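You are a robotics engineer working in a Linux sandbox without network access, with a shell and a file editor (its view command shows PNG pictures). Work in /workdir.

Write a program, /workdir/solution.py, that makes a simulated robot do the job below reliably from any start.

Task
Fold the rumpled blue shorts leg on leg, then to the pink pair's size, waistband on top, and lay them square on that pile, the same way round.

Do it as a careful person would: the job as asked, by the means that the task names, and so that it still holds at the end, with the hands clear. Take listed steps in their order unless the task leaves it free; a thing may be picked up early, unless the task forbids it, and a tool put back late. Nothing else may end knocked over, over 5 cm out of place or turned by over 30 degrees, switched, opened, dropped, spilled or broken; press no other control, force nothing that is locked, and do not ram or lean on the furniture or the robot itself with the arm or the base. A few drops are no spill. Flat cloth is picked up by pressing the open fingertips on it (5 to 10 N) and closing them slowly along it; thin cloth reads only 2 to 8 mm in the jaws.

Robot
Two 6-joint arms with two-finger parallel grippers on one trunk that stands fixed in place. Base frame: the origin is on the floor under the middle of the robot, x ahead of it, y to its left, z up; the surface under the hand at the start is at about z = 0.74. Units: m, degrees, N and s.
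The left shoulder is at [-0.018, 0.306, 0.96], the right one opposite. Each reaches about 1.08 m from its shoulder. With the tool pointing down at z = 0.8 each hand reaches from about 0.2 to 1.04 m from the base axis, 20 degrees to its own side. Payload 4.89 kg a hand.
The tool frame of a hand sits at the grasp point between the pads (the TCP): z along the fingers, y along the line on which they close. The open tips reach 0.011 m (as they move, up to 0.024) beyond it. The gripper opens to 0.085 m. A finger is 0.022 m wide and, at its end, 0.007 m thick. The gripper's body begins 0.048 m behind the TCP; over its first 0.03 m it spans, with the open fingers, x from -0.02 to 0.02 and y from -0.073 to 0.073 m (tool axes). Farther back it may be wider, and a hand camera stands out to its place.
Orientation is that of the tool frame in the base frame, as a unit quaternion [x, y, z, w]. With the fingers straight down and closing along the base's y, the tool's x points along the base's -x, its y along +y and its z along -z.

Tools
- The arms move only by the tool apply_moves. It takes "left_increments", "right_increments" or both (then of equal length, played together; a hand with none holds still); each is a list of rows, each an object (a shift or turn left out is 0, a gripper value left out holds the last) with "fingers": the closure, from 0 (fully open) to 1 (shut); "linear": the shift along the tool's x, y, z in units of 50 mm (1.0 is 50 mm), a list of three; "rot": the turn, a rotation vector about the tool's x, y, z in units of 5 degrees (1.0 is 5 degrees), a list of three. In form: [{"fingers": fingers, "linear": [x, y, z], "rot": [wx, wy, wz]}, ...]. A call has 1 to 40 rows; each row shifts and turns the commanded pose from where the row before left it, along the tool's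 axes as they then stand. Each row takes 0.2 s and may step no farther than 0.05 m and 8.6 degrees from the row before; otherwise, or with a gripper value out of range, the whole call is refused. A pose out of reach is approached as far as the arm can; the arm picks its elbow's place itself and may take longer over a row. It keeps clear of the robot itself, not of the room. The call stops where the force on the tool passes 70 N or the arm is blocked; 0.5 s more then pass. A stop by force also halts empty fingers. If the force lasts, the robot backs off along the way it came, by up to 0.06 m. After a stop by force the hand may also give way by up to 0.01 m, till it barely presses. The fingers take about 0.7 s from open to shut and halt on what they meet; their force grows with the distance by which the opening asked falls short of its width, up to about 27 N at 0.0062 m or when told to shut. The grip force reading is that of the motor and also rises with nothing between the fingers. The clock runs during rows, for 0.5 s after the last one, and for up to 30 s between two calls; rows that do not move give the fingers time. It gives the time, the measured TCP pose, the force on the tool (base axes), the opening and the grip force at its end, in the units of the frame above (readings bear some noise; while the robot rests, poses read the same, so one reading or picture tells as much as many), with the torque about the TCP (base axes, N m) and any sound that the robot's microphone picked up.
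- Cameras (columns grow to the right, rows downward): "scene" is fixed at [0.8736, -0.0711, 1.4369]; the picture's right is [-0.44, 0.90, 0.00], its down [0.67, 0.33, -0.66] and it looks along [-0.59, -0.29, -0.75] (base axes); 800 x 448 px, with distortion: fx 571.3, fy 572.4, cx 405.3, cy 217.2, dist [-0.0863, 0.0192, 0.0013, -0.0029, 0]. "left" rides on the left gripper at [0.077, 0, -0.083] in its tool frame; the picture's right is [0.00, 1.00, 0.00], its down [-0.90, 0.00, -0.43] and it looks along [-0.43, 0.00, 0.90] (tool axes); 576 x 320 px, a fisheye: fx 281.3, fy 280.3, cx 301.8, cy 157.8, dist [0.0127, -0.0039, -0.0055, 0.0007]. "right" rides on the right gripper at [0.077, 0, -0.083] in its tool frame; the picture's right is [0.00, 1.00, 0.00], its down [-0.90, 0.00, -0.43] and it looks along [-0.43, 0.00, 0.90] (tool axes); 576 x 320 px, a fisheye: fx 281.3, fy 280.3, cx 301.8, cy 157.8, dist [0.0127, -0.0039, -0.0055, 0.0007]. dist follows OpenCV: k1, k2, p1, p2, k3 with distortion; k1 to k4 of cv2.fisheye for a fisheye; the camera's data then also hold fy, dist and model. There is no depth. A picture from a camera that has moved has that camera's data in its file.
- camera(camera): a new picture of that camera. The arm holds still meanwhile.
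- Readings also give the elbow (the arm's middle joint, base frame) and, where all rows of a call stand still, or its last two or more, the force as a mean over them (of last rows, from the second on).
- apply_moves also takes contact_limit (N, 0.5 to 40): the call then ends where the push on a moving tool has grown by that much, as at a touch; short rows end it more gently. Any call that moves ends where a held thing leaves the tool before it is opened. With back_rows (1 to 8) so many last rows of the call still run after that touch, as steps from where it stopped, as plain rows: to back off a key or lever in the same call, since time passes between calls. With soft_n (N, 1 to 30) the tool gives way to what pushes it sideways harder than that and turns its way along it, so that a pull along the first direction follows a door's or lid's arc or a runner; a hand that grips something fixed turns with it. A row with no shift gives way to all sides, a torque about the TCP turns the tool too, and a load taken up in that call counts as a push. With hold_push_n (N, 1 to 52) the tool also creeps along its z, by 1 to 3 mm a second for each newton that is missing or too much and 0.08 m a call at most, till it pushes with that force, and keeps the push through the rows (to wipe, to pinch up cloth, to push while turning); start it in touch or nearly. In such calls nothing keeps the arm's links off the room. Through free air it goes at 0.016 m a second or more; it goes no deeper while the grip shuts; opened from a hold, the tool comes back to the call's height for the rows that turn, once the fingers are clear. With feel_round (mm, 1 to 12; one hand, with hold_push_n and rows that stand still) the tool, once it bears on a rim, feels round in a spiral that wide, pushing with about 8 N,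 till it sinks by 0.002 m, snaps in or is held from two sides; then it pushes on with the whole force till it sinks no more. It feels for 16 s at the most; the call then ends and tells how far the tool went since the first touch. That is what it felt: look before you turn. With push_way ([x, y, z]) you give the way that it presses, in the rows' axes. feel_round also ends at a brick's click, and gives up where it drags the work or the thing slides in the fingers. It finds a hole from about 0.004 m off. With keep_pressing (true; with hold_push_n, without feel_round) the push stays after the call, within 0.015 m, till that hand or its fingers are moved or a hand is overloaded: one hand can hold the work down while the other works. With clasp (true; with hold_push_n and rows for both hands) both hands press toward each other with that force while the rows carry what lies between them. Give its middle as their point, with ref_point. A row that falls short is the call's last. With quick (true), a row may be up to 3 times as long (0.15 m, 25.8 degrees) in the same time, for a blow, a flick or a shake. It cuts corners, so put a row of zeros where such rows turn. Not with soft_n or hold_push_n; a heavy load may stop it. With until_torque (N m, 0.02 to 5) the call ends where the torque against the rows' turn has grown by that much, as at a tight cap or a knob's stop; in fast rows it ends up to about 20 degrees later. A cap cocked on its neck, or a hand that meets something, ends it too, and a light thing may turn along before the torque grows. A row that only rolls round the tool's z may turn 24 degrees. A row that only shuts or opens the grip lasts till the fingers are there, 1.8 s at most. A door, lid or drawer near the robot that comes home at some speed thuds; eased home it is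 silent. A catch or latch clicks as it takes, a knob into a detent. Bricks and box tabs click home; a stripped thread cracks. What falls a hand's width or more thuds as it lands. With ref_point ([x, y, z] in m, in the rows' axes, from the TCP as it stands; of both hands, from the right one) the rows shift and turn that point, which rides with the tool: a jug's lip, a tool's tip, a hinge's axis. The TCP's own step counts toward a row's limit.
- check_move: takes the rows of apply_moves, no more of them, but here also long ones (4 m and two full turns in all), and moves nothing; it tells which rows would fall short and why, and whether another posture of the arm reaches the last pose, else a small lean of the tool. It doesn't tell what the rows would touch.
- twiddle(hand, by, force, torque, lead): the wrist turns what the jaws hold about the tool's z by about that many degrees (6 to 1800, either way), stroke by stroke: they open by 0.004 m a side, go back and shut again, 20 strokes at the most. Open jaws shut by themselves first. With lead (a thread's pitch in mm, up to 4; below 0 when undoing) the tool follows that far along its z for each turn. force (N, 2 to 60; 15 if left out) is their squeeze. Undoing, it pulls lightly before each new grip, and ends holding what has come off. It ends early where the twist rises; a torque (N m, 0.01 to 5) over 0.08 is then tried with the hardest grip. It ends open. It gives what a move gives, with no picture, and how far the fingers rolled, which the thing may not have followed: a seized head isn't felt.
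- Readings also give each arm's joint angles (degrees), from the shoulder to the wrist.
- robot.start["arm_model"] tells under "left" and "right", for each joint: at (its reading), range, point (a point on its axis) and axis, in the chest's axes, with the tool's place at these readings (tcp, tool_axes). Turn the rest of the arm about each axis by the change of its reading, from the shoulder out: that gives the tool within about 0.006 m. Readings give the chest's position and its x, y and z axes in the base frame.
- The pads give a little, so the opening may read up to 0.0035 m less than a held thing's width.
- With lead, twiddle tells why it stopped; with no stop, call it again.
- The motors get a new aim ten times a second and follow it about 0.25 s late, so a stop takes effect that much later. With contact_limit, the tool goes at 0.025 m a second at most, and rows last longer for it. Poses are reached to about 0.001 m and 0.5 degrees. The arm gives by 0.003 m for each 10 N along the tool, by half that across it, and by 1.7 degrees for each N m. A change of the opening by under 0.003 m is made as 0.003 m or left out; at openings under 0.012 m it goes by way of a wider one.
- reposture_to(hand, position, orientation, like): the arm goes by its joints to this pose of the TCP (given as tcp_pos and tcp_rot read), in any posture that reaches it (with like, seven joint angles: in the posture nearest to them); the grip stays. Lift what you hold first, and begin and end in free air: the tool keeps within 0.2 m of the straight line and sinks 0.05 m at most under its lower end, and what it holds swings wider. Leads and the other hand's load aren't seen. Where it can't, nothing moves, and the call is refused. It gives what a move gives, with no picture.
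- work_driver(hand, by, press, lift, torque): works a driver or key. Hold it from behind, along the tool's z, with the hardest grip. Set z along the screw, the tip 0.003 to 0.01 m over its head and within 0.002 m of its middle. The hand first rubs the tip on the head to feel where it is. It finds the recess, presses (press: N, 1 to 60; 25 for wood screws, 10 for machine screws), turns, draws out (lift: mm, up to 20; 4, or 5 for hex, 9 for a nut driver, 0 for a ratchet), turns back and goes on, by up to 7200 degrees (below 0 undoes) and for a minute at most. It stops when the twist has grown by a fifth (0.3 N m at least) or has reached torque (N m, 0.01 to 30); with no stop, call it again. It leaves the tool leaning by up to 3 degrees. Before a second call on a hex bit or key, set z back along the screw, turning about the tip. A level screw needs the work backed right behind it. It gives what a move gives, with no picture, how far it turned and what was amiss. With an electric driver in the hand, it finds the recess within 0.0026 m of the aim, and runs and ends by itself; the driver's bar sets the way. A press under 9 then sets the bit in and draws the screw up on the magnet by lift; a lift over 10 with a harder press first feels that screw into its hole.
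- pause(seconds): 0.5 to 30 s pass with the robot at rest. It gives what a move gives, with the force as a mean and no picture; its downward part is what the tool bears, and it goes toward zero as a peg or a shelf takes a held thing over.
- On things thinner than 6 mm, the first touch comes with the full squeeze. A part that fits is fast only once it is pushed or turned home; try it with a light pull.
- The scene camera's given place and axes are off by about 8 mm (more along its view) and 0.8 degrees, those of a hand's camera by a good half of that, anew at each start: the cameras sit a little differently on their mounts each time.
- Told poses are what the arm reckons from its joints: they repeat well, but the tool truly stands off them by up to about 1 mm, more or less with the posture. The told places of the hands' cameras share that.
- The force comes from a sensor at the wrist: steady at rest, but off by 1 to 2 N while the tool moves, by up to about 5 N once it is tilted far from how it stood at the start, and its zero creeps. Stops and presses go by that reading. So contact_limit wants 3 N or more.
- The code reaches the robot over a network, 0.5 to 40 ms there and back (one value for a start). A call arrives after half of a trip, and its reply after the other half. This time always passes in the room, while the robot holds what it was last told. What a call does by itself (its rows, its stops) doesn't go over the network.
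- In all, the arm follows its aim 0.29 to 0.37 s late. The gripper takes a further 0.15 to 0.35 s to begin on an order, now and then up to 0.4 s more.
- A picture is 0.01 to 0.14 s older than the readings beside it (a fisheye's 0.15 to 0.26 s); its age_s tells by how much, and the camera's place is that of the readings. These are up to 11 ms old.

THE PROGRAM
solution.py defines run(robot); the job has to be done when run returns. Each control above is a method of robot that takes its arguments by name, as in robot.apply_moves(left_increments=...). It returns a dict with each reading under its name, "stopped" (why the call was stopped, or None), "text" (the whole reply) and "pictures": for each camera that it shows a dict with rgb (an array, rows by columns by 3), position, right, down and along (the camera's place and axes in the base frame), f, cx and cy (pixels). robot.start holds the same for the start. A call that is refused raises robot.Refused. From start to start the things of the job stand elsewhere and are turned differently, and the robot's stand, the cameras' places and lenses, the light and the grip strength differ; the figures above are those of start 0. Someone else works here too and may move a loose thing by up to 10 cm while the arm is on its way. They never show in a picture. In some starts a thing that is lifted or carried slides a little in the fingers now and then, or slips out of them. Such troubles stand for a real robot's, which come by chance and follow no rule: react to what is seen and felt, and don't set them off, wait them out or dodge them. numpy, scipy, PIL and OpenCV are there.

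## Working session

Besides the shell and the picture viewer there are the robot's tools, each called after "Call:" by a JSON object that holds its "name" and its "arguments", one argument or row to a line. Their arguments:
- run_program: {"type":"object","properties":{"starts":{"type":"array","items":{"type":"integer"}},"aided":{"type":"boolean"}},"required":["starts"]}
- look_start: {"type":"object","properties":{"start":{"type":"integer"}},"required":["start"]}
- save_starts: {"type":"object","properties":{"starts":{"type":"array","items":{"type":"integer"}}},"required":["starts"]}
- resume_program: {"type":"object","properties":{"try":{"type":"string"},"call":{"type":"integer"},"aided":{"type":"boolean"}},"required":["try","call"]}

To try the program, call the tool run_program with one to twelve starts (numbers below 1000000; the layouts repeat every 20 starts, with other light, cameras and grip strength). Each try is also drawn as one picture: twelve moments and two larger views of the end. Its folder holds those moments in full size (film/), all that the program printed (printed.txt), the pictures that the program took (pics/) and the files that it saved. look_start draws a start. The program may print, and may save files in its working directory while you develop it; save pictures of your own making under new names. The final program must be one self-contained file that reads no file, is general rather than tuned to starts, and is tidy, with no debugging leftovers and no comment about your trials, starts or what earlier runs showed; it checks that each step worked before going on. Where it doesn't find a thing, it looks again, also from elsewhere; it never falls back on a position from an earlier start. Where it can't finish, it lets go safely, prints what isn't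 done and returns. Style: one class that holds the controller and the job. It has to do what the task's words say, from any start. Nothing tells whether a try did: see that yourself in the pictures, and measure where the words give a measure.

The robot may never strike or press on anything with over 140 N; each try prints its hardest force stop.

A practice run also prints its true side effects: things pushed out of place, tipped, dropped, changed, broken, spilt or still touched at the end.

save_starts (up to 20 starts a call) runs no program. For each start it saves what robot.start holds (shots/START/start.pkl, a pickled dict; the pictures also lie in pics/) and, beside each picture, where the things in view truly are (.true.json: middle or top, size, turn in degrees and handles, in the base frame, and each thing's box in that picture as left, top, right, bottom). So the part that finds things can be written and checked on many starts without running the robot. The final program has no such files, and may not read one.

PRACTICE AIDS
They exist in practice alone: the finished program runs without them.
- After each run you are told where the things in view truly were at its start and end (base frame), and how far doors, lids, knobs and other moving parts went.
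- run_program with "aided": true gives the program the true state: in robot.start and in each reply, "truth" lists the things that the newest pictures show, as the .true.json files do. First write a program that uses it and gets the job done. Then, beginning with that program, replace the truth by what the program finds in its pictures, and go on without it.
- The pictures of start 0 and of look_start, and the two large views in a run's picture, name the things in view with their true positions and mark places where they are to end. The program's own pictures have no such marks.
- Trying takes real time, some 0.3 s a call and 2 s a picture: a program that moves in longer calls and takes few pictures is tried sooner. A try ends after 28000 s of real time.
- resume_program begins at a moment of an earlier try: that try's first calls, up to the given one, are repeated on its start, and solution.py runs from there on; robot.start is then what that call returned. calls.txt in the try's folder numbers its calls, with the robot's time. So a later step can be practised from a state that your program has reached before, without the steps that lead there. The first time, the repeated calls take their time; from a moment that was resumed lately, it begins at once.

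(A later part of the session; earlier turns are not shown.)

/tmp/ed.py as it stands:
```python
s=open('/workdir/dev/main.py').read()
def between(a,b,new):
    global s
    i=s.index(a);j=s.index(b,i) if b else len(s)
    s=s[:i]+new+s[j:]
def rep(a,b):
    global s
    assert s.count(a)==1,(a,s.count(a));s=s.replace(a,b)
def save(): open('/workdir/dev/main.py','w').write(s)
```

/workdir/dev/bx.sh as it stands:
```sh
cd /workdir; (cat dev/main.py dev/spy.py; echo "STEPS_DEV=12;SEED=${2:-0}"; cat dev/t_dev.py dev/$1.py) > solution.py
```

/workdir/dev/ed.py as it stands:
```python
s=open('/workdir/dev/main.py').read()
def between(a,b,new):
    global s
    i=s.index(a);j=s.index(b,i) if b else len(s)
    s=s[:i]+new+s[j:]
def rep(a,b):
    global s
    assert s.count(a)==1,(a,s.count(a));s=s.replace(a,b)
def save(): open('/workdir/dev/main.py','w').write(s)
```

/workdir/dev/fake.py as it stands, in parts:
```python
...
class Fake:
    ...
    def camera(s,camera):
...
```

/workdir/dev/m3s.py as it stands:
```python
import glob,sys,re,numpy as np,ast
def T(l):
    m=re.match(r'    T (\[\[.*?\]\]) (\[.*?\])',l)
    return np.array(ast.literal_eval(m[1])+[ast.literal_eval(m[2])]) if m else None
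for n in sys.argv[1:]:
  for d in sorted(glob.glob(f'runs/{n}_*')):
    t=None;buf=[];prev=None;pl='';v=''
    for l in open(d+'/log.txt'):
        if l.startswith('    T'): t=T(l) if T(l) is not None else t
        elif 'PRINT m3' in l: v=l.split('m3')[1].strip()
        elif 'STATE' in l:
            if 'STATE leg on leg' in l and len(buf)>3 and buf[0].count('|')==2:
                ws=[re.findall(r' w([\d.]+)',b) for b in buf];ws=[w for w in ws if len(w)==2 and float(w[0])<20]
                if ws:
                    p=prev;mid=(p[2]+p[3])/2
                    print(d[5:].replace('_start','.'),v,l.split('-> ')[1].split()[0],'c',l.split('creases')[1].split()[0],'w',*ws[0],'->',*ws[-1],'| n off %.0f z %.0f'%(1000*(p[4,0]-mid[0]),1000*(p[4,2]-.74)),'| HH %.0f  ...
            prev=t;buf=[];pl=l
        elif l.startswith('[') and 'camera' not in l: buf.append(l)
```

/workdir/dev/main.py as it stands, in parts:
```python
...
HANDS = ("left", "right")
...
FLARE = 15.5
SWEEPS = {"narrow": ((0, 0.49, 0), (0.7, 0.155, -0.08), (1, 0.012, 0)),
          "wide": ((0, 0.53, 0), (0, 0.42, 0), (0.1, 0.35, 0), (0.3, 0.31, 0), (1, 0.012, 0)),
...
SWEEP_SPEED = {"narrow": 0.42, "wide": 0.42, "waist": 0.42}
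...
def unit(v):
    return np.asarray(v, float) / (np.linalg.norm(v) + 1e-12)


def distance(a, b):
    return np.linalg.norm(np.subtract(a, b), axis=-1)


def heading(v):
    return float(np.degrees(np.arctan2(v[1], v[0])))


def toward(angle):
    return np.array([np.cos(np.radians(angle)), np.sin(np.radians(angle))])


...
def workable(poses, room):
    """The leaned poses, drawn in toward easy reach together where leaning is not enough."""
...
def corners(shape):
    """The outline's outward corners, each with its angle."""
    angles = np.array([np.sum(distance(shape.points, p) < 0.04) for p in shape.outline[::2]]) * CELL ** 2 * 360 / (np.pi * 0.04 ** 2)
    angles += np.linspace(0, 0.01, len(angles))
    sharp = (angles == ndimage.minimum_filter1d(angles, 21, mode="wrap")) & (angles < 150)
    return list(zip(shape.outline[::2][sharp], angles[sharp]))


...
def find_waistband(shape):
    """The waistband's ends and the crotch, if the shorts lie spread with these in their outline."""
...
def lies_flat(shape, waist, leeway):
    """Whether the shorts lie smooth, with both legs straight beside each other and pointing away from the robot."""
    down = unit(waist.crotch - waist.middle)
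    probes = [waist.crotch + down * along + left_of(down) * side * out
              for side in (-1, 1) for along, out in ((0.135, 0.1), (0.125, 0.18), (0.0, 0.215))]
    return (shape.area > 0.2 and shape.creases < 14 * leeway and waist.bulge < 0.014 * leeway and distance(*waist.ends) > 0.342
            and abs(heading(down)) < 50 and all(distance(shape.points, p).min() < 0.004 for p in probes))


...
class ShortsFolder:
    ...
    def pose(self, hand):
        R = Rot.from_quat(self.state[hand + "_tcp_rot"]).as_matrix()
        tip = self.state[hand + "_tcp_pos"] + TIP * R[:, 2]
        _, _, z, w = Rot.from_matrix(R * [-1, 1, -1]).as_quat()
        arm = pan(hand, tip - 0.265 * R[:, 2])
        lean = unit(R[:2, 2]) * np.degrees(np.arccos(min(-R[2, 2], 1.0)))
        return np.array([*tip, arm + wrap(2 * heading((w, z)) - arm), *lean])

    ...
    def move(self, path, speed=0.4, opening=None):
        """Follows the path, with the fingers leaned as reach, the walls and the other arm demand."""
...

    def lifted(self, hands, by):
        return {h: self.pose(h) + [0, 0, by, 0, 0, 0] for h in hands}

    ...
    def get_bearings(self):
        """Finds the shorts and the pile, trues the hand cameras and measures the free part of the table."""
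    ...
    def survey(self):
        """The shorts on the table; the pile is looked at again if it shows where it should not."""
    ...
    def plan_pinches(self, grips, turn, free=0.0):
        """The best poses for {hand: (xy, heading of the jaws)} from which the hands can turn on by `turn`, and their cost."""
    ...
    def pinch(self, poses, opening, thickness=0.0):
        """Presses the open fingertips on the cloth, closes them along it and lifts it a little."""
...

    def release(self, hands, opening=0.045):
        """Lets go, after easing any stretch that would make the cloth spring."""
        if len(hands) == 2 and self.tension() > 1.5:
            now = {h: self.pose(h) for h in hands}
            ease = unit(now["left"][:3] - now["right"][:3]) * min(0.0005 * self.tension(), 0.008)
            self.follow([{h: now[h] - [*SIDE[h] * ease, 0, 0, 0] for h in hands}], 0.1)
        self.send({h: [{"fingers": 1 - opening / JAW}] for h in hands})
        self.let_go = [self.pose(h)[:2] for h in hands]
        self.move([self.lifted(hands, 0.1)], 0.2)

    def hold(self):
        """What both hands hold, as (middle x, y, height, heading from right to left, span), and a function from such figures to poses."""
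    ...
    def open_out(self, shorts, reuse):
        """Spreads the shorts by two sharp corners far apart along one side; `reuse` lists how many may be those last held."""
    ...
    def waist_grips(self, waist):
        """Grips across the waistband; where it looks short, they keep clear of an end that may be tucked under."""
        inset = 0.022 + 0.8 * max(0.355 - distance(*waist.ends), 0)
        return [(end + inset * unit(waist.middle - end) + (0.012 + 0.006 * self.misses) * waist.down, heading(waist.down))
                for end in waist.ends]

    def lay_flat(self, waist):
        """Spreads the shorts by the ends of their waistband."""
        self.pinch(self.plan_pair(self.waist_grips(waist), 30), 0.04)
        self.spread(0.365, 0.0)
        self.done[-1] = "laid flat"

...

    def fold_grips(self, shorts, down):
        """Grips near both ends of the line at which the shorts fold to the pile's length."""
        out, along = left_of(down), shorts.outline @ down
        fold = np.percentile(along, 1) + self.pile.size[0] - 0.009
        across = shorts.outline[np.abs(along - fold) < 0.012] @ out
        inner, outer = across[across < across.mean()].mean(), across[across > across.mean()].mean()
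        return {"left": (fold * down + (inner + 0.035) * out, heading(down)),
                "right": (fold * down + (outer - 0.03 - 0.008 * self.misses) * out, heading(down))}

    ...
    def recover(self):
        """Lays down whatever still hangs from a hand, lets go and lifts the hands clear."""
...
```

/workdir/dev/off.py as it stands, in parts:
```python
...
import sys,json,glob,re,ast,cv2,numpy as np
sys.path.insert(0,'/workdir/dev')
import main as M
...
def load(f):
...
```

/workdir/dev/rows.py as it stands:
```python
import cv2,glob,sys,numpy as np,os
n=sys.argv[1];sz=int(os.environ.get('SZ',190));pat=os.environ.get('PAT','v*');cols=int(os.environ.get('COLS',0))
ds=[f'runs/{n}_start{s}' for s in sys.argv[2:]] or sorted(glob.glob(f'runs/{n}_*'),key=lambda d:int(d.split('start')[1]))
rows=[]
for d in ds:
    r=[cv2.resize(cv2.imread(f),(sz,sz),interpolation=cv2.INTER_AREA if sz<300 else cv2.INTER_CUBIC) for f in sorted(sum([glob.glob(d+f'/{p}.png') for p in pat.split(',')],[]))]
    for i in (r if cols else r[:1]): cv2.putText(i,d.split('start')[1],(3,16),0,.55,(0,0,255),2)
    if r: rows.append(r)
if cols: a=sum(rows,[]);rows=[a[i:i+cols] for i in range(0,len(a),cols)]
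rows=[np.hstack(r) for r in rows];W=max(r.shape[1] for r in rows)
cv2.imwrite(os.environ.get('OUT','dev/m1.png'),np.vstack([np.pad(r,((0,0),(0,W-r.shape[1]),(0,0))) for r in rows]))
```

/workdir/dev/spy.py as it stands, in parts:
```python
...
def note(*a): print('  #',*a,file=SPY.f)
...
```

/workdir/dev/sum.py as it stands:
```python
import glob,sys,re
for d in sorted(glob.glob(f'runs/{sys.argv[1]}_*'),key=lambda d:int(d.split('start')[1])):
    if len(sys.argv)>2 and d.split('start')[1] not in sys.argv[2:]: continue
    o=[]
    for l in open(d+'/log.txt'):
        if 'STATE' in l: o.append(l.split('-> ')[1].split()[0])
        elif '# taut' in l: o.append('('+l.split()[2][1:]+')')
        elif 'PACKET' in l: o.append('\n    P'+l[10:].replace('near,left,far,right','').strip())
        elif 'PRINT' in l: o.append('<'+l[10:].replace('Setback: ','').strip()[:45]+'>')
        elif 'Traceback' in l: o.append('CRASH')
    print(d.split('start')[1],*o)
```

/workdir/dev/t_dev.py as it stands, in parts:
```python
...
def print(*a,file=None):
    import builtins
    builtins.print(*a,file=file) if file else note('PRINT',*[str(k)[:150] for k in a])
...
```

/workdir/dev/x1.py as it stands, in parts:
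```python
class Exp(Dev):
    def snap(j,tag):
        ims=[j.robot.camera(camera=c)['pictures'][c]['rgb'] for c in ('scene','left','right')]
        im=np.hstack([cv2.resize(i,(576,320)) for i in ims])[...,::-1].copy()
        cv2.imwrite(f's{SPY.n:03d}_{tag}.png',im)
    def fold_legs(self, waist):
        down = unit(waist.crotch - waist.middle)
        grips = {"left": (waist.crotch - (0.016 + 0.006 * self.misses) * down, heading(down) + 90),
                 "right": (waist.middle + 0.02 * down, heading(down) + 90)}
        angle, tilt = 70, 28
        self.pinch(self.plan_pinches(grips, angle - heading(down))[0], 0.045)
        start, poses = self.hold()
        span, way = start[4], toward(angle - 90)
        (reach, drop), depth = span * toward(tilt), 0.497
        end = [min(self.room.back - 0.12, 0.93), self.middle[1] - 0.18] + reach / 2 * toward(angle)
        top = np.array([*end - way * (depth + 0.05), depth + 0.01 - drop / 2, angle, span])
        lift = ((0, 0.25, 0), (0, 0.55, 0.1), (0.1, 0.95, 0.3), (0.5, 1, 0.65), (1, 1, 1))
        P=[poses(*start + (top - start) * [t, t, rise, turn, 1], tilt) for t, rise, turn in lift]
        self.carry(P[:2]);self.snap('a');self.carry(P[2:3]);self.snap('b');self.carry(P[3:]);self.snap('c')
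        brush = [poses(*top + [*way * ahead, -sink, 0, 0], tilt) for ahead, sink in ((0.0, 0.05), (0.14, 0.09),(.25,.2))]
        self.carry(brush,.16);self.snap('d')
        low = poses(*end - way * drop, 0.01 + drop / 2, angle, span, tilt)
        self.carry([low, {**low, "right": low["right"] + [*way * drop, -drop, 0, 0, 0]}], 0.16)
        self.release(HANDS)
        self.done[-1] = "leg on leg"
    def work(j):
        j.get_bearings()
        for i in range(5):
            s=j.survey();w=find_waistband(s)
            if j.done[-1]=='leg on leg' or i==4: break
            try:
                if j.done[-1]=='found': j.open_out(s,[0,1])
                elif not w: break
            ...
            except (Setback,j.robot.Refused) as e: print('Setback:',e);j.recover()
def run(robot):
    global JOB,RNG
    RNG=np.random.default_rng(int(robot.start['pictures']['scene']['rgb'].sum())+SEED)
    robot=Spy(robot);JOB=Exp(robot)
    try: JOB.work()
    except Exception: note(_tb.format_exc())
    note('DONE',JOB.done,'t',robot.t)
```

```bash
cd /workdir && cat > dev/wl.py <<'E'
import sys,pickle;sys.path.insert(0,'/workdir/dev')
from off import *
out=[]
for n in sys.argv[1:]:
    R=pickle.load(open(f'/tmp/db{n}.pkl','rb'))
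    for (d,c,tag,s,(t,_)),(d2,c2,tag2,s2,(t2,_2)) in zip(R,R[1:]):
        if d!=d2 or tag!='waist' or t is None or 'strip' in tag2 or c2-c<13: continue
        w=M.find_waistband(s)
        if not w: continue
        cs=M.corners(s);ang=[min(cs,key=lambda k:M.distance(k[0],e))[1] for e in w.ends]
        off=[];
        for e in w.ends:
            W=t[2:4][np.argmin(M.distance(t[2:4,:2],e))];off.append((round((W[:2]-e)@M.unit(w.middle-e)*1000),round((W[:2]-e)@w.down*1000),round(W[2]*1000-740)))
        out.append((M.distance(*w.ends),f"{d.replace('_start','.')} A{s.area:.2f} ang {ang[0]:.0f} {ang[1]:.0f} {off} -> {tag2} A{s2.area:.3f} c{s2.creases:.0f} WW{M.distance(t2[2,:2],t2[3,:2]):.2f}"))
for L,o in sorted(out): print('%.3f'%L,o)
E
python3 dev/wl.py 030 031 032
```

```text
0.321 032.33 A0.13 ang 117 104 [(21, 24, 1), (-4, -5, 12)] -> heap A0.173 c86 WW0.20
0.329 032.30 A0.13 ang 118 93 [(9, 7, 1), (-3, -4, 11)] -> heap A0.190 c58 WW0.30
0.332 032.25 A0.21 ang 101 97 [(-3, -8, 8), (13, 9, 1)] -> waist A0.185 c41 WW0.31
0.333 032.25 A0.13 ang 118 112 [(14, 11, 1), (-2, -6, 14)] -> waist A0.209 c21 WW0.32
0.346 030.14 A0.20 ang 105 95 [(3, 4, 28), (5, 9, 34)] -> flat A0.220 c4 WW0.35
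0.347 031.25 A0.16 ang 77 100 [(20, 4, 47), (4, -4, 20)] -> heap A0.124 c27 WW0.22
0.349 031.21 A0.15 ang 121 97 [(-6, -1, 10), (1, -1, 1)] -> heap A0.209 c63 WW0.34
0.349 030.14 A0.17 ang 119 101 [(-4, 10, 9), (-2, 7, 3)] -> waist A0.205 c28 WW0.34
0.352 031.21 A0.18 ang 113 107 [(23, 6, 40), (2, -6, 10)] -> heap A0.182 c18 WW0.31
0.352 030.1 A0.18 ang 105 119 [(-3, 13, 8), (-7, 5, 10)] -> flat A0.220 c8 WW0.34
0.354 032.26 A0.14 ang 116 111 [(3, -4, 8), (-2, -5, 13)] -> waist A0.203 c31 WW0.36
0.356 032.21 A0.14 ang 106 109 [(-3, -7, 13), (-6, -5, 12)] -> flat A0.216 c3 WW0.37
0.356 030.4 A0.15 ang 101 115 [(-3, 3, 16), (-8, 7, 7)] -> flat A0.210 c17 WW0.36
0.356 032.23 A0.13 ang 108 107 [(-2, -6, 13), (-6, 1, 12)] -> flat A0.219 c9 WW0.37
0.358 032.26 A0.20 ang 101 110 [(5, 6, 26), (-2, 5, 31)] -> flat A0.222 c4 WW0.35
0.358 030.15 A0.22 ang 108 98 [(-7, 2, 18), (-1, -2, 15)] -> flat A0.220 c10 WW0.37
0.360 032.20 A0.13 ang 109 105 [(-4, -5, 16), (-5, 1, 12)] -> waist A0.216 c23 WW0.36
0.360 031.30 A0.13 ang 107 106 [(-3, -5, 11), (-5, -2, 14)] -> flat A0.220 c5 WW0.37
0.361 031.27 A0.15 ang 88 109 [(-3, -1, 11), (0, 5, 7)] -> waist A0.211 c47 WW0.35
0.362 030.5 A0.20 ang 116 98 [(-1, 9, 26), (-4, 4, 26)] -> flat A0.223 c2 WW0.38
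0.362 031.36 A0.21 ang 83 117 [(-1, 5, 20), (0, 3, 24)] -> flat A0.222 c6 WW0.37
0.363 030.11 A0.22 ang 95 108 [(-3, -1, 16), (-3, -3, 13)] -> flat A0.222 c4 WW0.37
0.364 032.27 A0.13 ang 110 103 [(-3, -4, 13), (-1, -2, 12)] -> waist A0.202 c12 WW0.37
0.364 030.5 A0.16 ang 122 103 [(-4, -4, 10), (-5, -3, 7)] -> waist A0.203 c18 WW0.37
0.364 031.20 A0.17 ang 110 111 [(-3, 3, 10), (-8, 3, 10)] -> flat A0.217 c7 WW0.36
0.365 030.17 A0.17 ang 107 110 [(-3, 7, 10), (-7, 3, 13)] -> flat A0.221 c5 WW0.37
0.366 030.19 A0.22 ang 106 99 [(-4, -5, 18), (-4, 0, 15)] -> flat A0.222 c5 WW0.37
0.366 032.36 A0.22 ang 101 102 [(0, 2, 18), (-4, -1, 20)] -> waist A0.219 c20 WW0.37
0.367 031.23 A0.14 ang 109 102 [(-3, -3, 14), (-1, 0, 12)] -> flat A0.218 c10 WW0.36
0.368 031.22 A0.13 ang 107 105 [(-2, -2, 11), (-5, -3, 12)] -> waist A0.205 c31 WW0.37
0.368 032.36 A0.14 ang 106 107 [(0, -4, 14), (-4, -2, 13)] -> waist A0.219 c39 WW0.37
0.368 030.15 A0.16 ang 100 106 [(-4, -1, 2), (4, -5, 14)] -> flat A0.214 c18 WW0.37
0.368 030.11 A0.17 ang 108 100 [(-5, 0, 12), (-4, 0, 12)] -> waist A0.217 c25 WW0.37
0.368 030.15 A0.17 ang 113 107 [(-9, 3, 15), (-2, 0, 10)] -> waist A0.218 c19 WW0.37
0.368 031.33 A0.17 ang 96 106 [(-8, -4, 7), (1, 3, 9)] -> flat A0.218 c6 WW0.37
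0.369 031.28 A0.16 ang 121 89 [(-7, -2, 3), (-5, -2, 7)] -> heap A0.192 c28 WW0.36
0.369 031.36 A0.17 ang 101 104 [(-3, -2, 12), (-5, 1, 12)] -> waist A0.214 c26 WW0.36
0.370 031.22 A0.20 ang 90 100 [(5, 7, 32), (-2, 2, 21)] -> flat A0.224 c5 WW0.37
0.370 031.22 A0.20 ang 103 94 [(0, 2, 21), (-2, 4, 24)] -> waist A0.205 c19 WW0.37
0.371 031.28 A0.13 ang 111 101 [(-2, -6, 13), (-5, -2, 11)] -> heap A0.213 c57 WW0.35
0.371 030.13 A0.16 ang 111 107 [(-3, 3, 9), (-4, 0, 13)] -> flat A0.218 c11 WW0.37
0.372 030.9 A0.16 ang 109 98 [(-2, -3, 11), (-3, -4, 11)] -> flat A0.222 c6 WW0.37
0.372 030.19 A0.17 ang 113 99 [(-3, 1, 11), (-4, 0, 10)] -> waist A0.218 c19 WW0.37
```

```bash
cd /workdir && python3 - <<'E'
exec(open('/workdir/dev/ed.py').read())
between('    def fold_legs(self, waist):','    def fold_grips(','''    def fold_legs(self, waist, tilt=50, lean=25, brush=0.04):
        """Lifts the shorts by their centre line, waistband high, so that the legs fall together, and lays them on their side."""
        down = unit(waist.crotch - waist.middle)
        grips = {"left": (waist.crotch - (0.016 + 0.006 * self.misses) * down, heading(down) + 90),
                 "right": (waist.middle + 0.02 * down, heading(down) + 90)}
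        angle = 98 - tilt
        self.pinch(self.plan_pinches(grips, angle - heading(down))[0], 0.06)
        start, poses = self.hold()
        span, way = start[4], toward(angle - 90)
        (reach, drop), depth = span * toward(tilt), toward(tilt) @ [0.3, 0.44] + 0.015
        end = [min(self.room.back - 0.12, 0.93), np.clip(-0.3, self.middle[1] - 0.26, self.middle[1] - 0.18)] + reach / 2 * toward(angle)
        top = np.array([*end - way * (depth + brush), depth + 0.01 - drop / 2, angle, span])

        def hanging(hold):
            both = poses(*hold, tilt)
            return {**both, "left": both["left"] - [0, 0, 0, 0, *lean * toward(hold[3])]}

        lift = ((0, 0.25, 0), (0, 0.55, 0.1), (0.1, 0.95, 0.3), (0.5, 1, 0.65), (1, 1, 1))
        self.carry([hanging(start + (top - start) * [t, t, rise, turn, 1]) for t, rise, turn in lift])
        lay = [hanging(top + [*way * ahead, -sink, 0, 0]) for ahead, sink in ((0.0, 0.04), (0.08 + brush, 0.08), (0.3 + brush, 0.3))]
        low = poses(*end - way * drop, 0.01 + drop / 2, angle, span, tilt)
        self.carry([*lay, low, {**low, "right": low["right"] + [*way * drop, -drop, 0, 0, 0]}], 0.16)
        self.release(HANDS, 0.03, (0.03, 0.0))
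        self.done[-1] = "leg on leg"

''')
rep('''    def release(self, hands, opening=0.045):
        """Lets go, after easing any stretch that would make the cloth spring."""''','''    def release(self, hands, opening=0.045, onward=(0.0, 0.0)):
        """Lets go, after easing any stretch that would make the cloth spring, and tips the held edge over `onward`."""''')
rep('''        self.move([self.lifted(hands, 0.1)], 0.2)

    def hold(''','''        self.move([self.lifted(hands, rise, onward) for rise in (0.02, 0.1)], 0.2)

    def hold(''')
rep('''    def lifted(self, hands, by):
        return {h: self.pose(h) + [0, 0, by, 0, 0, 0] for h in hands}''','''    def lifted(self, hands, by, onward=(0.0, 0.0)):
        return {h: self.pose(h) + [*onward, by, 0, 0, 0] for h in hands}''')
rep('''        """Grips across the waistband; where it looks short, they keep clear of an end that may be tucked under."""
        inset = 0.022 + 0.8 * max(0.355 - distance(*waist.ends), 0)
        return [(end + inset *''','''        """Grips across the waistband, near its ends."""
        return [(end + 0.022 *''')
rep('(0.7, 0.155, -0.08)','(0.7, 0.155, -0.1)')
rep('distance(*waist.ends) > 0.342','distance(*waist.ends) > 0.325')
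save()
s='''class Exp(Dev):
    def snap(j,tag):
        ims=[j.robot.camera(camera=c)['pictures'][c]['rgb'] for c in ('scene','left','right')]
        im=np.hstack([cv2.resize(i,(576,320)) for i in ims])[...,::-1].copy()
        cv2.imwrite(f's{SPY.n:03d}_{tag}.png',im)
    def carry(j,path,speed=.18):
        for g in path:
            w=workable(g,j.room);e=max(distance(w[h][:2],g[h][:2]) for h in g)
            if e>.015: note('PULLED %.2f'%e,j.done[-2],[g[h][:3].round(2) for h in g])
        super().carry(path,speed)
        if j.m3 and speed==.18: j.snap('c')
    m3=0
    def work(j):
        j.get_bearings()
        for i in range(5):
            s=j.survey();w=find_waistband(s)
            if j.done[-1]=='leg on leg' or i==4: break
            try:
                if j.done[-1]=='found': j.open_out(s,[0,1])
                elif not w: break
                elif j.done[-1]=='laid flat' and (lies_flat(s,w,3) or i==3):
                    t=int(RNG.choice([43,50,57]));print('m3',t);j.m3=1;j.fold_legs(w,t,t-25)
                else: SWEEP_SPEED['waist']=RNG.choice([.42,.55]);print('v',SWEEP_SPEED['waist']);j.lay_flat(w)
            except (Setback,j.robot.Refused) as e: print('Setback:',e);j.recover()
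'''
o=open('dev/x1.py').read();open('dev/x2.py','w').write(s+o[o.index('def run('):])
E
sh dev/bx.sh x2; python3 dev/fake.py 6 0 18 16 9| grep -E 'PULL|m3|DONE|Error|Setb'
```

```text
   # PRINT m3 43
   # DONE ['found', 'opened by the hems', 'laid flat', 'leg on leg'] t 92.40000000000003
   # PRINT m3 57
   # DONE ['found', 'opened by the hems', 'laid flat', 'leg on leg'] t 96.10000000000002
   # PRINT m3 43
   # DONE ['found', 'opened by the hems', 'laid flat', 'leg on leg'] t 91.60000000000004
   # PRINT m3 43
   # DONE ['found', 'opened by the hems', 'laid flat', 'leg on leg'] t 92.30000000000004
   # PRINT m3 57
   # DONE ['found', 'opened by the hems', 'laid flat', 'leg on leg'] t 93.80000000000004
```

Call:
{"name": "run_program", "arguments": {
  "starts": [0,1,2,3,5,6,7,9,12,13,16,18],
  "aided": true
}}

```text
start 0: the program ran to its end; ended at 152 s after 71 calls; force stops 0; side effects: none; picture: runs/033_start0/film.png
truly, at the start (base frame, m): blue shorts middle [0.58, -0.301, 0.762], its own corners (two of the hem, then the upper outer ends) [[0.577, -0.32, 0.741], [0.613, -0.212, 0.741], [0.501, -0.314, 0.778], [0.668, -0.246, 0.741]], the middle of its top edge [0.614, -0.246, 0.741], 28% lying open; white miniature middle [0.569, 0.107, 0.768], turned -84.0 degrees; teal miniature middle [0.505, 0.107, 0.768], turned -86.0 degrees; orange miniature middle [0.633, 0.107, 0.768], turned -95.0 degrees; folded pink shorts middle [0.522, -0.766, 0.764], turned -89.0 degrees; red miniature middle [0.569, 0.171, 0.768], turned -89.0 degrees; purple miniature middle [0.505, 0.171, 0.768], turned -91.0 degrees; folded grey shorts middle [0.504, -0.781, 0.748], turned -91.0 degrees; blue miniature middle [0.633, 0.171, 0.768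], turned -87.0 degrees; ribboned lid middle [0.402, 0.17, 0.769], turned 0.0 degrees; pink miniature middle [0.569, 0.235, 0.768], turned -94.0 degrees; yellow miniature middle [0.505, 0.235, 0.768], turned -96.0 degrees; green miniature middle [0.633, 0.235, 0.768], turned -92.0 degrees
truly, at the end (base frame, m): blue shorts middle [0.764, -0.226, 0.751], its own corners (two of the hem, then the upper outer ends) [[0.605, 0.001, 0.756], [0.597, -0.052, 0.742], [0.731, -0.437, 0.778], [0.726, -0.366, 0.755]], the middle of its top edge [0.873, -0.439, 0.765], 44% lying open; white miniature middle [0.569, 0.107, 0.768], turned -84.0 degrees; orange miniature middle [0.633, 0.107, 0.768], turned -95.0 degrees; teal miniature middle [0.505, 0.107, 0.768], turned -86.0 degrees

start 1: the program ran to its end; ended at 135 s after 74 calls; force stops 0; side effects: none; picture: runs/033_start1/film.png
truly, at the start (base frame, m): blue shorts middle [0.495, -0.09, 0.762], its own corners (two of the hem, then the upper outer ends) [[0.492, -0.109, 0.741], [0.53, -0.002, 0.741], [0.416, -0.102, 0.778], [0.584, -0.036, 0.741]], the middle of its top edge [0.53, -0.036, 0.741], 28% lying open; folded pink shorts middle [0.422, -0.566, 0.764], turned -89.0 degrees; folded grey shorts middle [0.404, -0.58, 0.748], turned -91.0 degrees; orange miniature middle [0.533, 0.307, 0.768], turned -95.0 degrees; white miniature middle [0.469, 0.307, 0.768], turned -84.0 degrees; teal miniature middle [0.405, 0.307, 0.768], turned -86.0 degrees; blue miniature middle [0.533, 0.371, 0.768], turned -87.0 degrees; red miniature middle [0.469, 0.371, 0.768], turned -89.0 degrees
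truly, at the end (base frame, m): blue shorts middle [0.645, -0.102, 0.748], its own corners (two of the hem, then the upper outer ends) [[0.534, 0.109, 0.741], [0.477, 0.137, 0.751], [0.598, -0.329, 0.771], [0.624, -0.339, 0.748]], the middle of its top edge [0.772, -0.326, 0.76], 49% lying open; white miniature middle [0.469, 0.307, 0.768], turned -84.0 degrees; orange miniature middle [0.533, 0.307, 0.768], turned -95.0 degrees; teal miniature middle [0.405, 0.307, 0.768], turned -86.0 degrees

start 2: the program ran to its end; ended at 138 s after 72 calls; force stops 0; side effects: none; picture: runs/033_start2/film.png
truly, at the start (base frame, m): blue shorts middle [0.498, -0.071, 0.762], its own corners (two of the hem, then the upper outer ends) [[0.49, -0.089, 0.741], [0.55, 0.008, 0.741], [0.418, -0.067, 0.778], [0.595, -0.037, 0.741]], the middle of its top edge [0.542, -0.026, 0.741], 28% lying open; white miniature middle [0.519, 0.307, 0.768], turned -84.0 degrees; orange miniature middle [0.583, 0.307, 0.768], turned -95.0 degrees; teal miniature middle [0.455, 0.307, 0.768], turned -86.0 degrees; folded pink shorts middle [0.472, -0.566, 0.764], turned -89.0 degrees; red miniature middle [0.519, 0.371, 0.768], turned -89.0 degrees; blue miniature middle [0.583, 0.371, 0.768], turned -87.0 degrees; purple miniature middle [0.455, 0.371, 0.768], turned -91.0 degrees; folded grey shorts middle [0.454, -0.58, 0.748], turned -91.0 degrees; ribboned lid middle [0.352, 0.37, 0.769], turned 0.0 degrees; pink miniature middle [0.519, 0.435, 0.768], turned -94.0 degrees; green miniature middle [0.583, 0.435, 0.768], turned -92.0 degrees; yellow miniature middle [0.455, 0.435, 0.768], turned -96.0 degrees
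truly, at the end (base frame, m): blue shorts middle [0.696, -0.11, 0.751], its own corners (two of the hem, then the upper outer ends) [[0.547, 0.067, 0.741], [0.502, 0.102, 0.75], [0.653, -0.28, 0.761], [0.688, -0.225, 0.784]], the middle of its top edge [0.811, -0.323, 0.749], 45% lying open; white miniature middle [0.519, 0.307, 0.768], turned -84.0 degrees; orange miniature middle [0.583, 0.307, 0.768], turned -95.0 degrees; teal miniature middle [0.455, 0.307, 0.768], turned -86.0 degrees

start 3: the program ran to its end; ended at 180 s after 84 calls; force stops 0; side effects: none; picture: runs/033_start3/film.png
truly, at the start (base frame, m): blue shorts middle [0.509, -0.177, 0.762], its own corners (two of the hem, then the upper outer ends) [[0.503, -0.196, 0.741], [0.553, -0.093, 0.741], [0.429, -0.18, 0.778], [0.603, -0.134, 0.741]], the middle of its top edge [0.549, -0.127, 0.741], 28% lying open; white miniature middle [0.569, 0.207, 0.768], turned -84.0 degrees; teal miniature middle [0.505, 0.207, 0.768], turned -86.0 degrees; folded pink shorts middle [0.522, -0.666, 0.764], turned -89.0 degrees; orange miniature middle [0.633, 0.207, 0.768], turned -95.0 degrees; folded grey shorts middle [0.504, -0.68, 0.748], turned -91.0 degrees; red miniature middle [0.569, 0.271, 0.768], turned -89.0 degrees; purple miniature middle [0.505, 0.271, 0.768], turned -91.0 degrees; blue miniature middle [0.633, 0.271, 0.768], turned -87.0 degrees; ribboned lid middle [0.402, 0.27, 0.769], turned 0.0 degrees; pink miniature middle [0.569, 0.335, 0.768], turned -94.0 degrees; yellow miniature middle [0.505, 0.335, 0.768], turned -96.0 degrees; green miniature middle [0.633, 0.335, 0.768], turned -92.0 degrees
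truly, at the end (base frame, m): blue shorts middle [0.751, -0.131, 0.748], its own corners (two of the hem, then the upper outer ends) [[0.619, 0.079, 0.741], [0.584, 0.106, 0.755], [0.708, -0.34, 0.755], [0.721, -0.37, 0.753]], the middle of its top edge [0.874, -0.347, 0.763], 47% lying open; white miniature middle [0.569, 0.207, 0.768], turned -84.0 degrees; orange miniature middle [0.633, 0.207, 0.768], turned -95.0 degrees; teal miniature middle [0.505, 0.207, 0.768], turned -86.0 degrees

start 5: the program ran to its end; ended at 143 s after 71 calls; force stops 0; side effects: none; picture: runs/033_start5/film.png
truly, at the start (base frame, m): blue shorts middle [0.63, -0.298, 0.762], its own corners (two of the hem, then the upper outer ends) [[0.623, -0.317, 0.741], [0.678, -0.217, 0.741], [0.55, -0.298, 0.778], [0.726, -0.259, 0.741]], the middle of its top edge [0.672, -0.25, 0.741], 28% lying open; folded pink shorts middle [0.572, -0.716, 0.764], turned -89.0 degrees; folded grey shorts middle [0.554, -0.731, 0.748], turned -91.0 degrees; teal miniature middle [0.555, 0.157, 0.768], turned -86.0 degrees; ribboned lid middle [0.452, 0.22, 0.769], turned 0.0 degrees; white miniature middle [0.619, 0.157, 0.768], turned -84.0 degrees; purple miniature middle [0.555, 0.221, 0.768], turned -91.0 degrees; red miniature middle [0.619, 0.221, 0.768], turned -89.0 degrees; orange miniature middle [0.683, 0.157, 0.768], turned -95.0 degrees; yellow miniature middle [0.555, 0.285, 0.768], turned -96.0 degrees; blue miniature middle [0.683, 0.221, 0.768], turned -87.0 degrees
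truly, at the end (base frame, m): blue shorts middle [0.787, -0.155, 0.755], its own corners (two of the hem, then the upper outer ends) [[0.645, 0.056, 0.756], [0.668, -0.02, 0.741], [0.804, -0.304, 0.749], [0.745, -0.298, 0.751]], the middle of its top edge [0.901, -0.393, 0.768], 42% lying open; white miniature middle [0.619, 0.157, 0.768], turned -84.0 degrees; orange miniature middle [0.683, 0.157, 0.768], turned -95.0 degrees; teal miniature middle [0.555, 0.157, 0.768], turned -86.0 degrees

start 6: the program ran to its end; ended at 139 s after 71 calls; force stops 0; side effects: none; picture: runs/033_start6/film.png
truly, at the start (base frame, m): blue shorts middle [0.515, 0.039, 0.762], its own corners (two of the hem, then the upper outer ends) [[0.511, 0.02, 0.741], [0.554, 0.125, 0.741], [0.436, 0.031, 0.778], [0.606, 0.088, 0.741]], the middle of its top edge [0.552, 0.091, 0.741], 28% lying open; orange miniature middle [0.533, 0.507, 0.768], turned -95.0 degrees; white miniature middle [0.469, 0.507, 0.768], turned -84.0 degrees; blue miniature middle [0.533, 0.571, 0.768], turned -87.0 degrees; teal miniature middle [0.405, 0.507, 0.768], turned -86.0 degrees; red miniature middle [0.469, 0.571, 0.768], turned -89.0 degrees; folded pink shorts middle [0.422, -0.366, 0.764], turned -89.0 degrees; purple miniature middle [0.405, 0.571, 0.768], turned -91.0 degrees; green miniature middle [0.533, 0.635, 0.768], turned -92.0 degrees; folded grey shorts middle [0.404, -0.381, 0.748], turned -91.0 degrees; pink miniature middle [0.469, 0.635, 0.768], turned -94.0 degrees
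truly, at the end (base frame, m): blue shorts middle [0.644, 0.086, 0.75], its own corners (two of the hem, then the upper outer ends) [[0.551, 0.296, 0.741], [0.452, 0.272, 0.752], [0.606, -0.114, 0.751], [0.643, -0.128, 0.741]], the middle of its top edge [0.767, -0.147, 0.758], 47% lying open; white miniature middle [0.469, 0.507, 0.768], turned -84.0 degrees; orange miniature middle [0.533, 0.507, 0.768], turned -95.0 degrees; teal miniature middle [0.405, 0.507, 0.768], turned -86.0 degrees

start 7: the program ran to its end; ended at 133 s after 71 calls; force stops 0; side effects: none; picture: runs/033_start7/film.png
truly, at the start (base frame, m): blue shorts middle [0.664, 0.021, 0.762], its own corners (two of the hem, then the upper outer ends) [[0.653, 0.005, 0.741], [0.731, 0.088, 0.741], [0.587, 0.042, 0.778], [0.767, 0.034, 0.741]], the middle of its top edge [0.717, 0.056, 0.741], 28% lying open; folded pink shorts middle [0.622, -0.466, 0.764], turned -89.0 degrees; folded grey shorts middle [0.604, -0.481, 0.748], turned -91.0 degrees; teal miniature middle [0.605, 0.407, 0.768], turned -86.0 degrees; white miniature middle [0.669, 0.407, 0.768], turned -84.0 degrees; ribboned lid middle [0.502, 0.47, 0.769], turned 0.0 degrees; orange miniature middle [0.733, 0.407, 0.768], turned -95.0 degrees; purple miniature middle [0.605, 0.471, 0.768], turned -91.0 degrees
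truly, at the end (base frame, m): blue shorts middle [0.814, -0.019, 0.748], its own corners (two of the hem, then the upper outer ends) [[0.725, 0.159, 0.741], [0.639, 0.196, 0.743], [0.792, -0.248, 0.779], [0.799, -0.246, 0.744]], the middle of its top edge [0.955, -0.233, 0.763], 48% lying open; white miniature middle [0.669, 0.407, 0.768], turned -84.0 degrees; orange miniature middle [0.733, 0.407, 0.768], turned -95.0 degrees; teal miniature middle [0.605, 0.407, 0.768], turned -86.0 degrees

start 9: the program ran to its end; ended at 146 s after 77 calls; force stops 0; side effects: none; picture: runs/033_start9/film.png
truly, at the start (base frame, m): blue shorts middle [0.622, 0.051, 0.762], its own corners (two of the hem, then the upper outer ends) [[0.622, 0.031, 0.741], [0.645, 0.142, 0.741], [0.546, 0.028, 0.778], [0.703, 0.115, 0.741]], the middle of its top edge [0.649, 0.108, 0.741], 28% lying open; folded pink shorts middle [0.572, -0.416, 0.764], turned -89.0 degrees; orange miniature middle [0.683, 0.457, 0.768], turned -95.0 degrees; folded grey shorts middle [0.554, -0.431, 0.748], turned -91.0 degrees; white miniature middle [0.619, 0.457, 0.768], turned -84.0 degrees; teal miniature middle [0.555, 0.457, 0.768], turned -86.0 degrees; blue miniature middle [0.683, 0.521, 0.768], turned -87.0 degrees; red miniature middle [0.619, 0.521, 0.768], turned -89.0 degrees; purple miniature middle [0.555, 0.521, 0.768], turned -91.0 degrees; green miniature middle [0.683, 0.585, 0.768], turned -92.0 degrees; ribboned lid middle [0.452, 0.52, 0.769], turned 0.0 degrees; pink miniature middle [0.619, 0.585, 0.768], turned -94.0 degrees; yellow miniature middle [0.555, 0.585, 0.768], turned -96.0 degrees
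truly, at the end (base frame, m): blue shorts middle [0.8, 0.036, 0.75], its own corners (two of the hem, then the upper outer ends) [[0.715, 0.222, 0.741], [0.638, 0.268, 0.744], [0.768, -0.193, 0.752], [0.817, -0.122, 0.746]], the middle of its top edge [0.926, -0.176, 0.76], 46% lying open; white miniature middle [0.619, 0.457, 0.768], turned -84.0 degrees; orange miniature middle [0.683, 0.457, 0.768], turned -95.0 degrees; teal miniature middle [0.555, 0.457, 0.768], turned -86.0 degrees

start 12: the program ran to its end; ended at 60 s after 39 calls; force stops 0; side effects: none; picture: runs/033_start12/film.png
truly, at the start (base frame, m): blue shorts middle [0.546, 0.003, 0.762], its own corners (two of the hem, then the upper outer ends) [[0.544, -0.017, 0.741], [0.574, 0.093, 0.741], [0.469, -0.016, 0.778], [0.63, 0.063, 0.741]], the middle of its top edge [0.576, 0.059, 0.741], 28% lying open; white miniature middle [0.569, 0.407, 0.768], turned -84.0 degrees; teal miniature middle [0.505, 0.407, 0.768], turned -86.0 degrees; orange miniature middle [0.633, 0.407, 0.768], turned -95.0 degrees; red miniature middle [0.569, 0.471, 0.768], turned -89.0 degrees; purple miniature middle [0.505, 0.471, 0.768], turned -91.0 degrees; blue miniature middle [0.633, 0.471, 0.768], turned -87.0 degrees; folded pink shorts middle [0.522, -0.466, 0.764], turned -89.0 degrees; ribboned lid middle [0.402, 0.47, 0.769], turned 0.0 degrees; folded grey shorts middle [0.504, -0.481, 0.748], turned -91.0 degrees; pink miniature middle [0.569, 0.535, 0.768], turned -94.0 degrees; yellow miniature middle [0.505, 0.535, 0.768], turned -96.0 degrees; green miniature middle [0.633, 0.535, 0.768], turned -92.0 degrees
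truly, at the end (base frame, m): blue shorts middle [0.543, -0.015, 0.75], its own corners (two of the hem, then the upper outer ends) [[0.478, 0.008, 0.741], [0.749, 0.068, 0.741], [0.783, -0.074, 0.752], [0.516, -0.184, 0.741]], the middle of its top edge [0.63, -0.168, 0.75], 55% lying open; white miniature middle [0.569, 0.407, 0.768], turned -84.0 degrees; orange miniature middle [0.633, 0.407, 0.768], turned -95.0 degrees; teal miniature middle [0.505, 0.407, 0.768], turned -86.0 degrees

start 13: the program ran to its end; ended at 55 s after 37 calls; force stops 0; side effects: none; picture: runs/033_start13/film.png
truly, at the start (base frame, m): blue shorts middle [0.526, 0.079, 0.762], its own corners (two of the hem, then the upper outer ends) [[0.52, 0.06, 0.741], [0.573, 0.16, 0.741], [0.446, 0.079, 0.778], [0.622, 0.118, 0.741]], the middle of its top edge [0.568, 0.127, 0.741], 28% lying open; orange miniature middle [0.583, 0.457, 0.768], turned -95.0 degrees; white miniature middle [0.519, 0.457, 0.768], turned -84.0 degrees; blue miniature middle [0.583, 0.521, 0.768], turned -87.0 degrees; teal miniature middle [0.455, 0.457, 0.768], turned -86.0 degrees; folded pink shorts middle [0.472, -0.416, 0.764], turned -89.0 degrees; red miniature middle [0.519, 0.521, 0.768], turned -89.0 degrees; folded grey shorts middle [0.454, -0.431, 0.748], turned -91.0 degrees; purple miniature middle [0.455, 0.521, 0.768], turned -91.0 degrees; green miniature middle [0.583, 0.585, 0.768], turned -92.0 degrees
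truly, at the end (base frame, m): blue shorts middle [0.506, 0.029, 0.751], its own corners (two of the hem, then the upper outer ends) [[0.455, 0.061, 0.741], [0.692, 0.119, 0.742], [0.747, -0.038, 0.752], [0.487, -0.132, 0.741]], the middle of its top edge [0.591, -0.132, 0.754], 54% lying open; white miniature middle [0.519, 0.457, 0.768], turned -84.0 degrees; orange miniature middle [0.583, 0.457, 0.768], turned -95.0 degrees; teal miniature middle [0.455, 0.457, 0.768], turned -86.0 degrees

start 16: the program ran to its end; ended at 53 s after 37 calls; force stops 0; side effects: none; picture: runs/033_start16/film.png
truly, at the start (base frame, m): blue shorts middle [0.469, -0.177, 0.762], its own corners (two of the hem, then the upper outer ends) [[0.468, -0.197, 0.741], [0.495, -0.086, 0.741], [0.392, -0.197, 0.778], [0.552, -0.115, 0.741]], the middle of its top edge [0.498, -0.12, 0.741], 28% lying open; folded pink shorts middle [0.422, -0.666, 0.764], turned -89.0 degrees; folded grey shorts middle [0.404, -0.68, 0.748], turned -91.0 degrees; white miniature middle [0.469, 0.207, 0.768], turned -84.0 degrees; orange miniature middle [0.533, 0.207, 0.768], turned -95.0 degrees; teal miniature middle [0.405, 0.207, 0.768], turned -86.0 degrees
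truly, at the end (base frame, m): blue shorts middle [0.503, -0.149, 0.752], its own corners (two of the hem, then the upper outer ends) [[0.447, -0.119, 0.741], [0.696, -0.094, 0.741], [0.716, -0.231, 0.744], [0.454, -0.344, 0.741]], the middle of its top edge [0.585, -0.307, 0.748], 52% lying open; white miniature middle [0.469, 0.207, 0.768], turned -84.0 degrees; orange miniature middle [0.533, 0.207, 0.768], turned -95.0 degrees; teal miniature middle [0.405, 0.207, 0.768], turned -86.0 degrees

start 18: the program ran to its end; ended at 61 s after 37 calls; force stops 0; side effects: none; picture: runs/033_start18/film.png
truly, at the start (base frame, m): blue shorts middle [0.738, 0.023, 0.762], its own corners (two of the hem, then the upper outer ends) [[0.735, 0.004, 0.741], [0.773, 0.111, 0.741], [0.659, 0.011, 0.778], [0.827, 0.077, 0.741]], the middle of its top edge [0.773, 0.077, 0.741], 28% lying open; folded pink shorts middle [0.722, -0.466, 0.764], turned -89.0 degrees; folded grey shorts middle [0.704, -0.481, 0.748], turned -91.0 degrees; ribboned lid middle [0.602, 0.47, 0.769], turned 0.0 degrees; teal miniature middle [0.705, 0.407, 0.768], turned -86.0 degrees
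truly, at the end (base frame, m): blue shorts middle [0.72, -0.037, 0.752], its own corners (two of the hem, then the upper outer ends) [[0.664, -0.002, 0.741], [0.901, -0.037, 0.743], [0.778, -0.129, 0.742], [0.645, -0.278, 0.749]], the middle of its top edge [0.802, -0.205, 0.748], 49% lying open; white miniature middle [0.769, 0.407, 0.768], turned -84.0 degrees; orange miniature middle [0.833, 0.407, 0.768], turned -95.0 degrees; teal miniature middle [0.705, 0.407, 0.768], turned -86.0 degrees
```

```bash
cd /workdir; python3 dev/sum.py 033; python3 dev/m3s.py 033; SZ=200 COLS=10 PAT='v03[4-9]*,v0[4-9]*,v1*' python3 dev/rows.py 033; cat > dev/hang.py <<'E'
import cv2,glob,numpy as np,sys
ims=[]
for d in sorted(glob.glob(f'runs/{sys.argv[1]}_*'),key=lambda d:int(d.split('start')[1])):
    for f,g in zip(sorted(glob.glob(d+'/s*_c.png')),sorted(glob.glob(d+'/v*strip.png'))):
        i=cv2.imread(f);im=np.vstack([i[:,150:436],i[:,576+150:576+436],i[:,1152+150:1152+436],cv2.imread(g)[30:290,42:328]]);cv2.putText(im,d.split('start')[1],(3,25),0,.9,(0,0,255),2);ims.append(cv2.resize(im[320:],None,fx=.66,fy=.66,interpolation=cv2.INTER_AREA))
cv2.imwrite('dev/m2.png',np.hstack(ims))
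E
python3 dev/hang.py 033
```

```text
0 heap (.316) waist <v 0.55> (.330) waist <m3 57> badstrip
1 heap (.324) waist <v 0.55> (.337) flat <m3 50> strip
2 heap (.308) waist <v 0.55> (.335) flat <m3 43> badstrip
3 heap (.305) waist <v 0.55> (.332) waist <v 0.42> (.326) waist <m3 50> strip
5 heap (.310) waist <v 0.42> (.310) waist <m3 50> badstrip
6 heap (.317) waist <v 0.42> (.302) waist <m3 43> badstrip
7 heap (.316) waist <v 0.42> (.336) flat <m3 43> strip
9 heap (.330) waist <v 0.42> (.342) flat <m3 57> strip
12 heap (.321) heap
13 heap (.310) heap
16 heap (.315) heap
18 heap (.311) heap
033.0 57 badstrip c 67 w 4.7 8.3 -> 4.3 6.1 | n off 6 z 5 | HH 54 WW 71 nW 142 164 nH 515
033.1 50 strip c 4 w 8.7 7.1 -> 8.5 6.0 | n off -9 z 9 | HH 64 WW 28 nW 174 149 nH 496
033.2 43 badstrip c 19 w 7.4 6.2 -> 6.6 5.1 | n off -10 z 5 | HH 57 WW 65 nW 164 157 nH 471
033.3 50 strip c 11 w 4.1 7.5 -> 3.5 6.1 | n off -5 z 4 | HH 44 WW 33 nW 166 155 nH 496
033.5 50 badstrip c 37 w 4.0 8.3 -> 4.0 7.3 | n off -3 z 3 | HH 79 WW 59 nW 132 183 nH 517
033.6 43 badstrip c 44 w 5.1 3.6 -> 4.0 2.9 | n off -22 z 14 | HH 102 WW 40 nW 164 125 nH 493
033.7 43 strip c 5 w 4.6 4.6 -> 4.6 4.6 | n off -5 z 12 | HH 94 WW 7 nW 164 157 nH 454
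033.9 57 strip c 9 w 6.0 4.8 -> 4.3 4.8 | n off -8 z 10 | HH 90 WW 86 nW 159 122 nH 450
```

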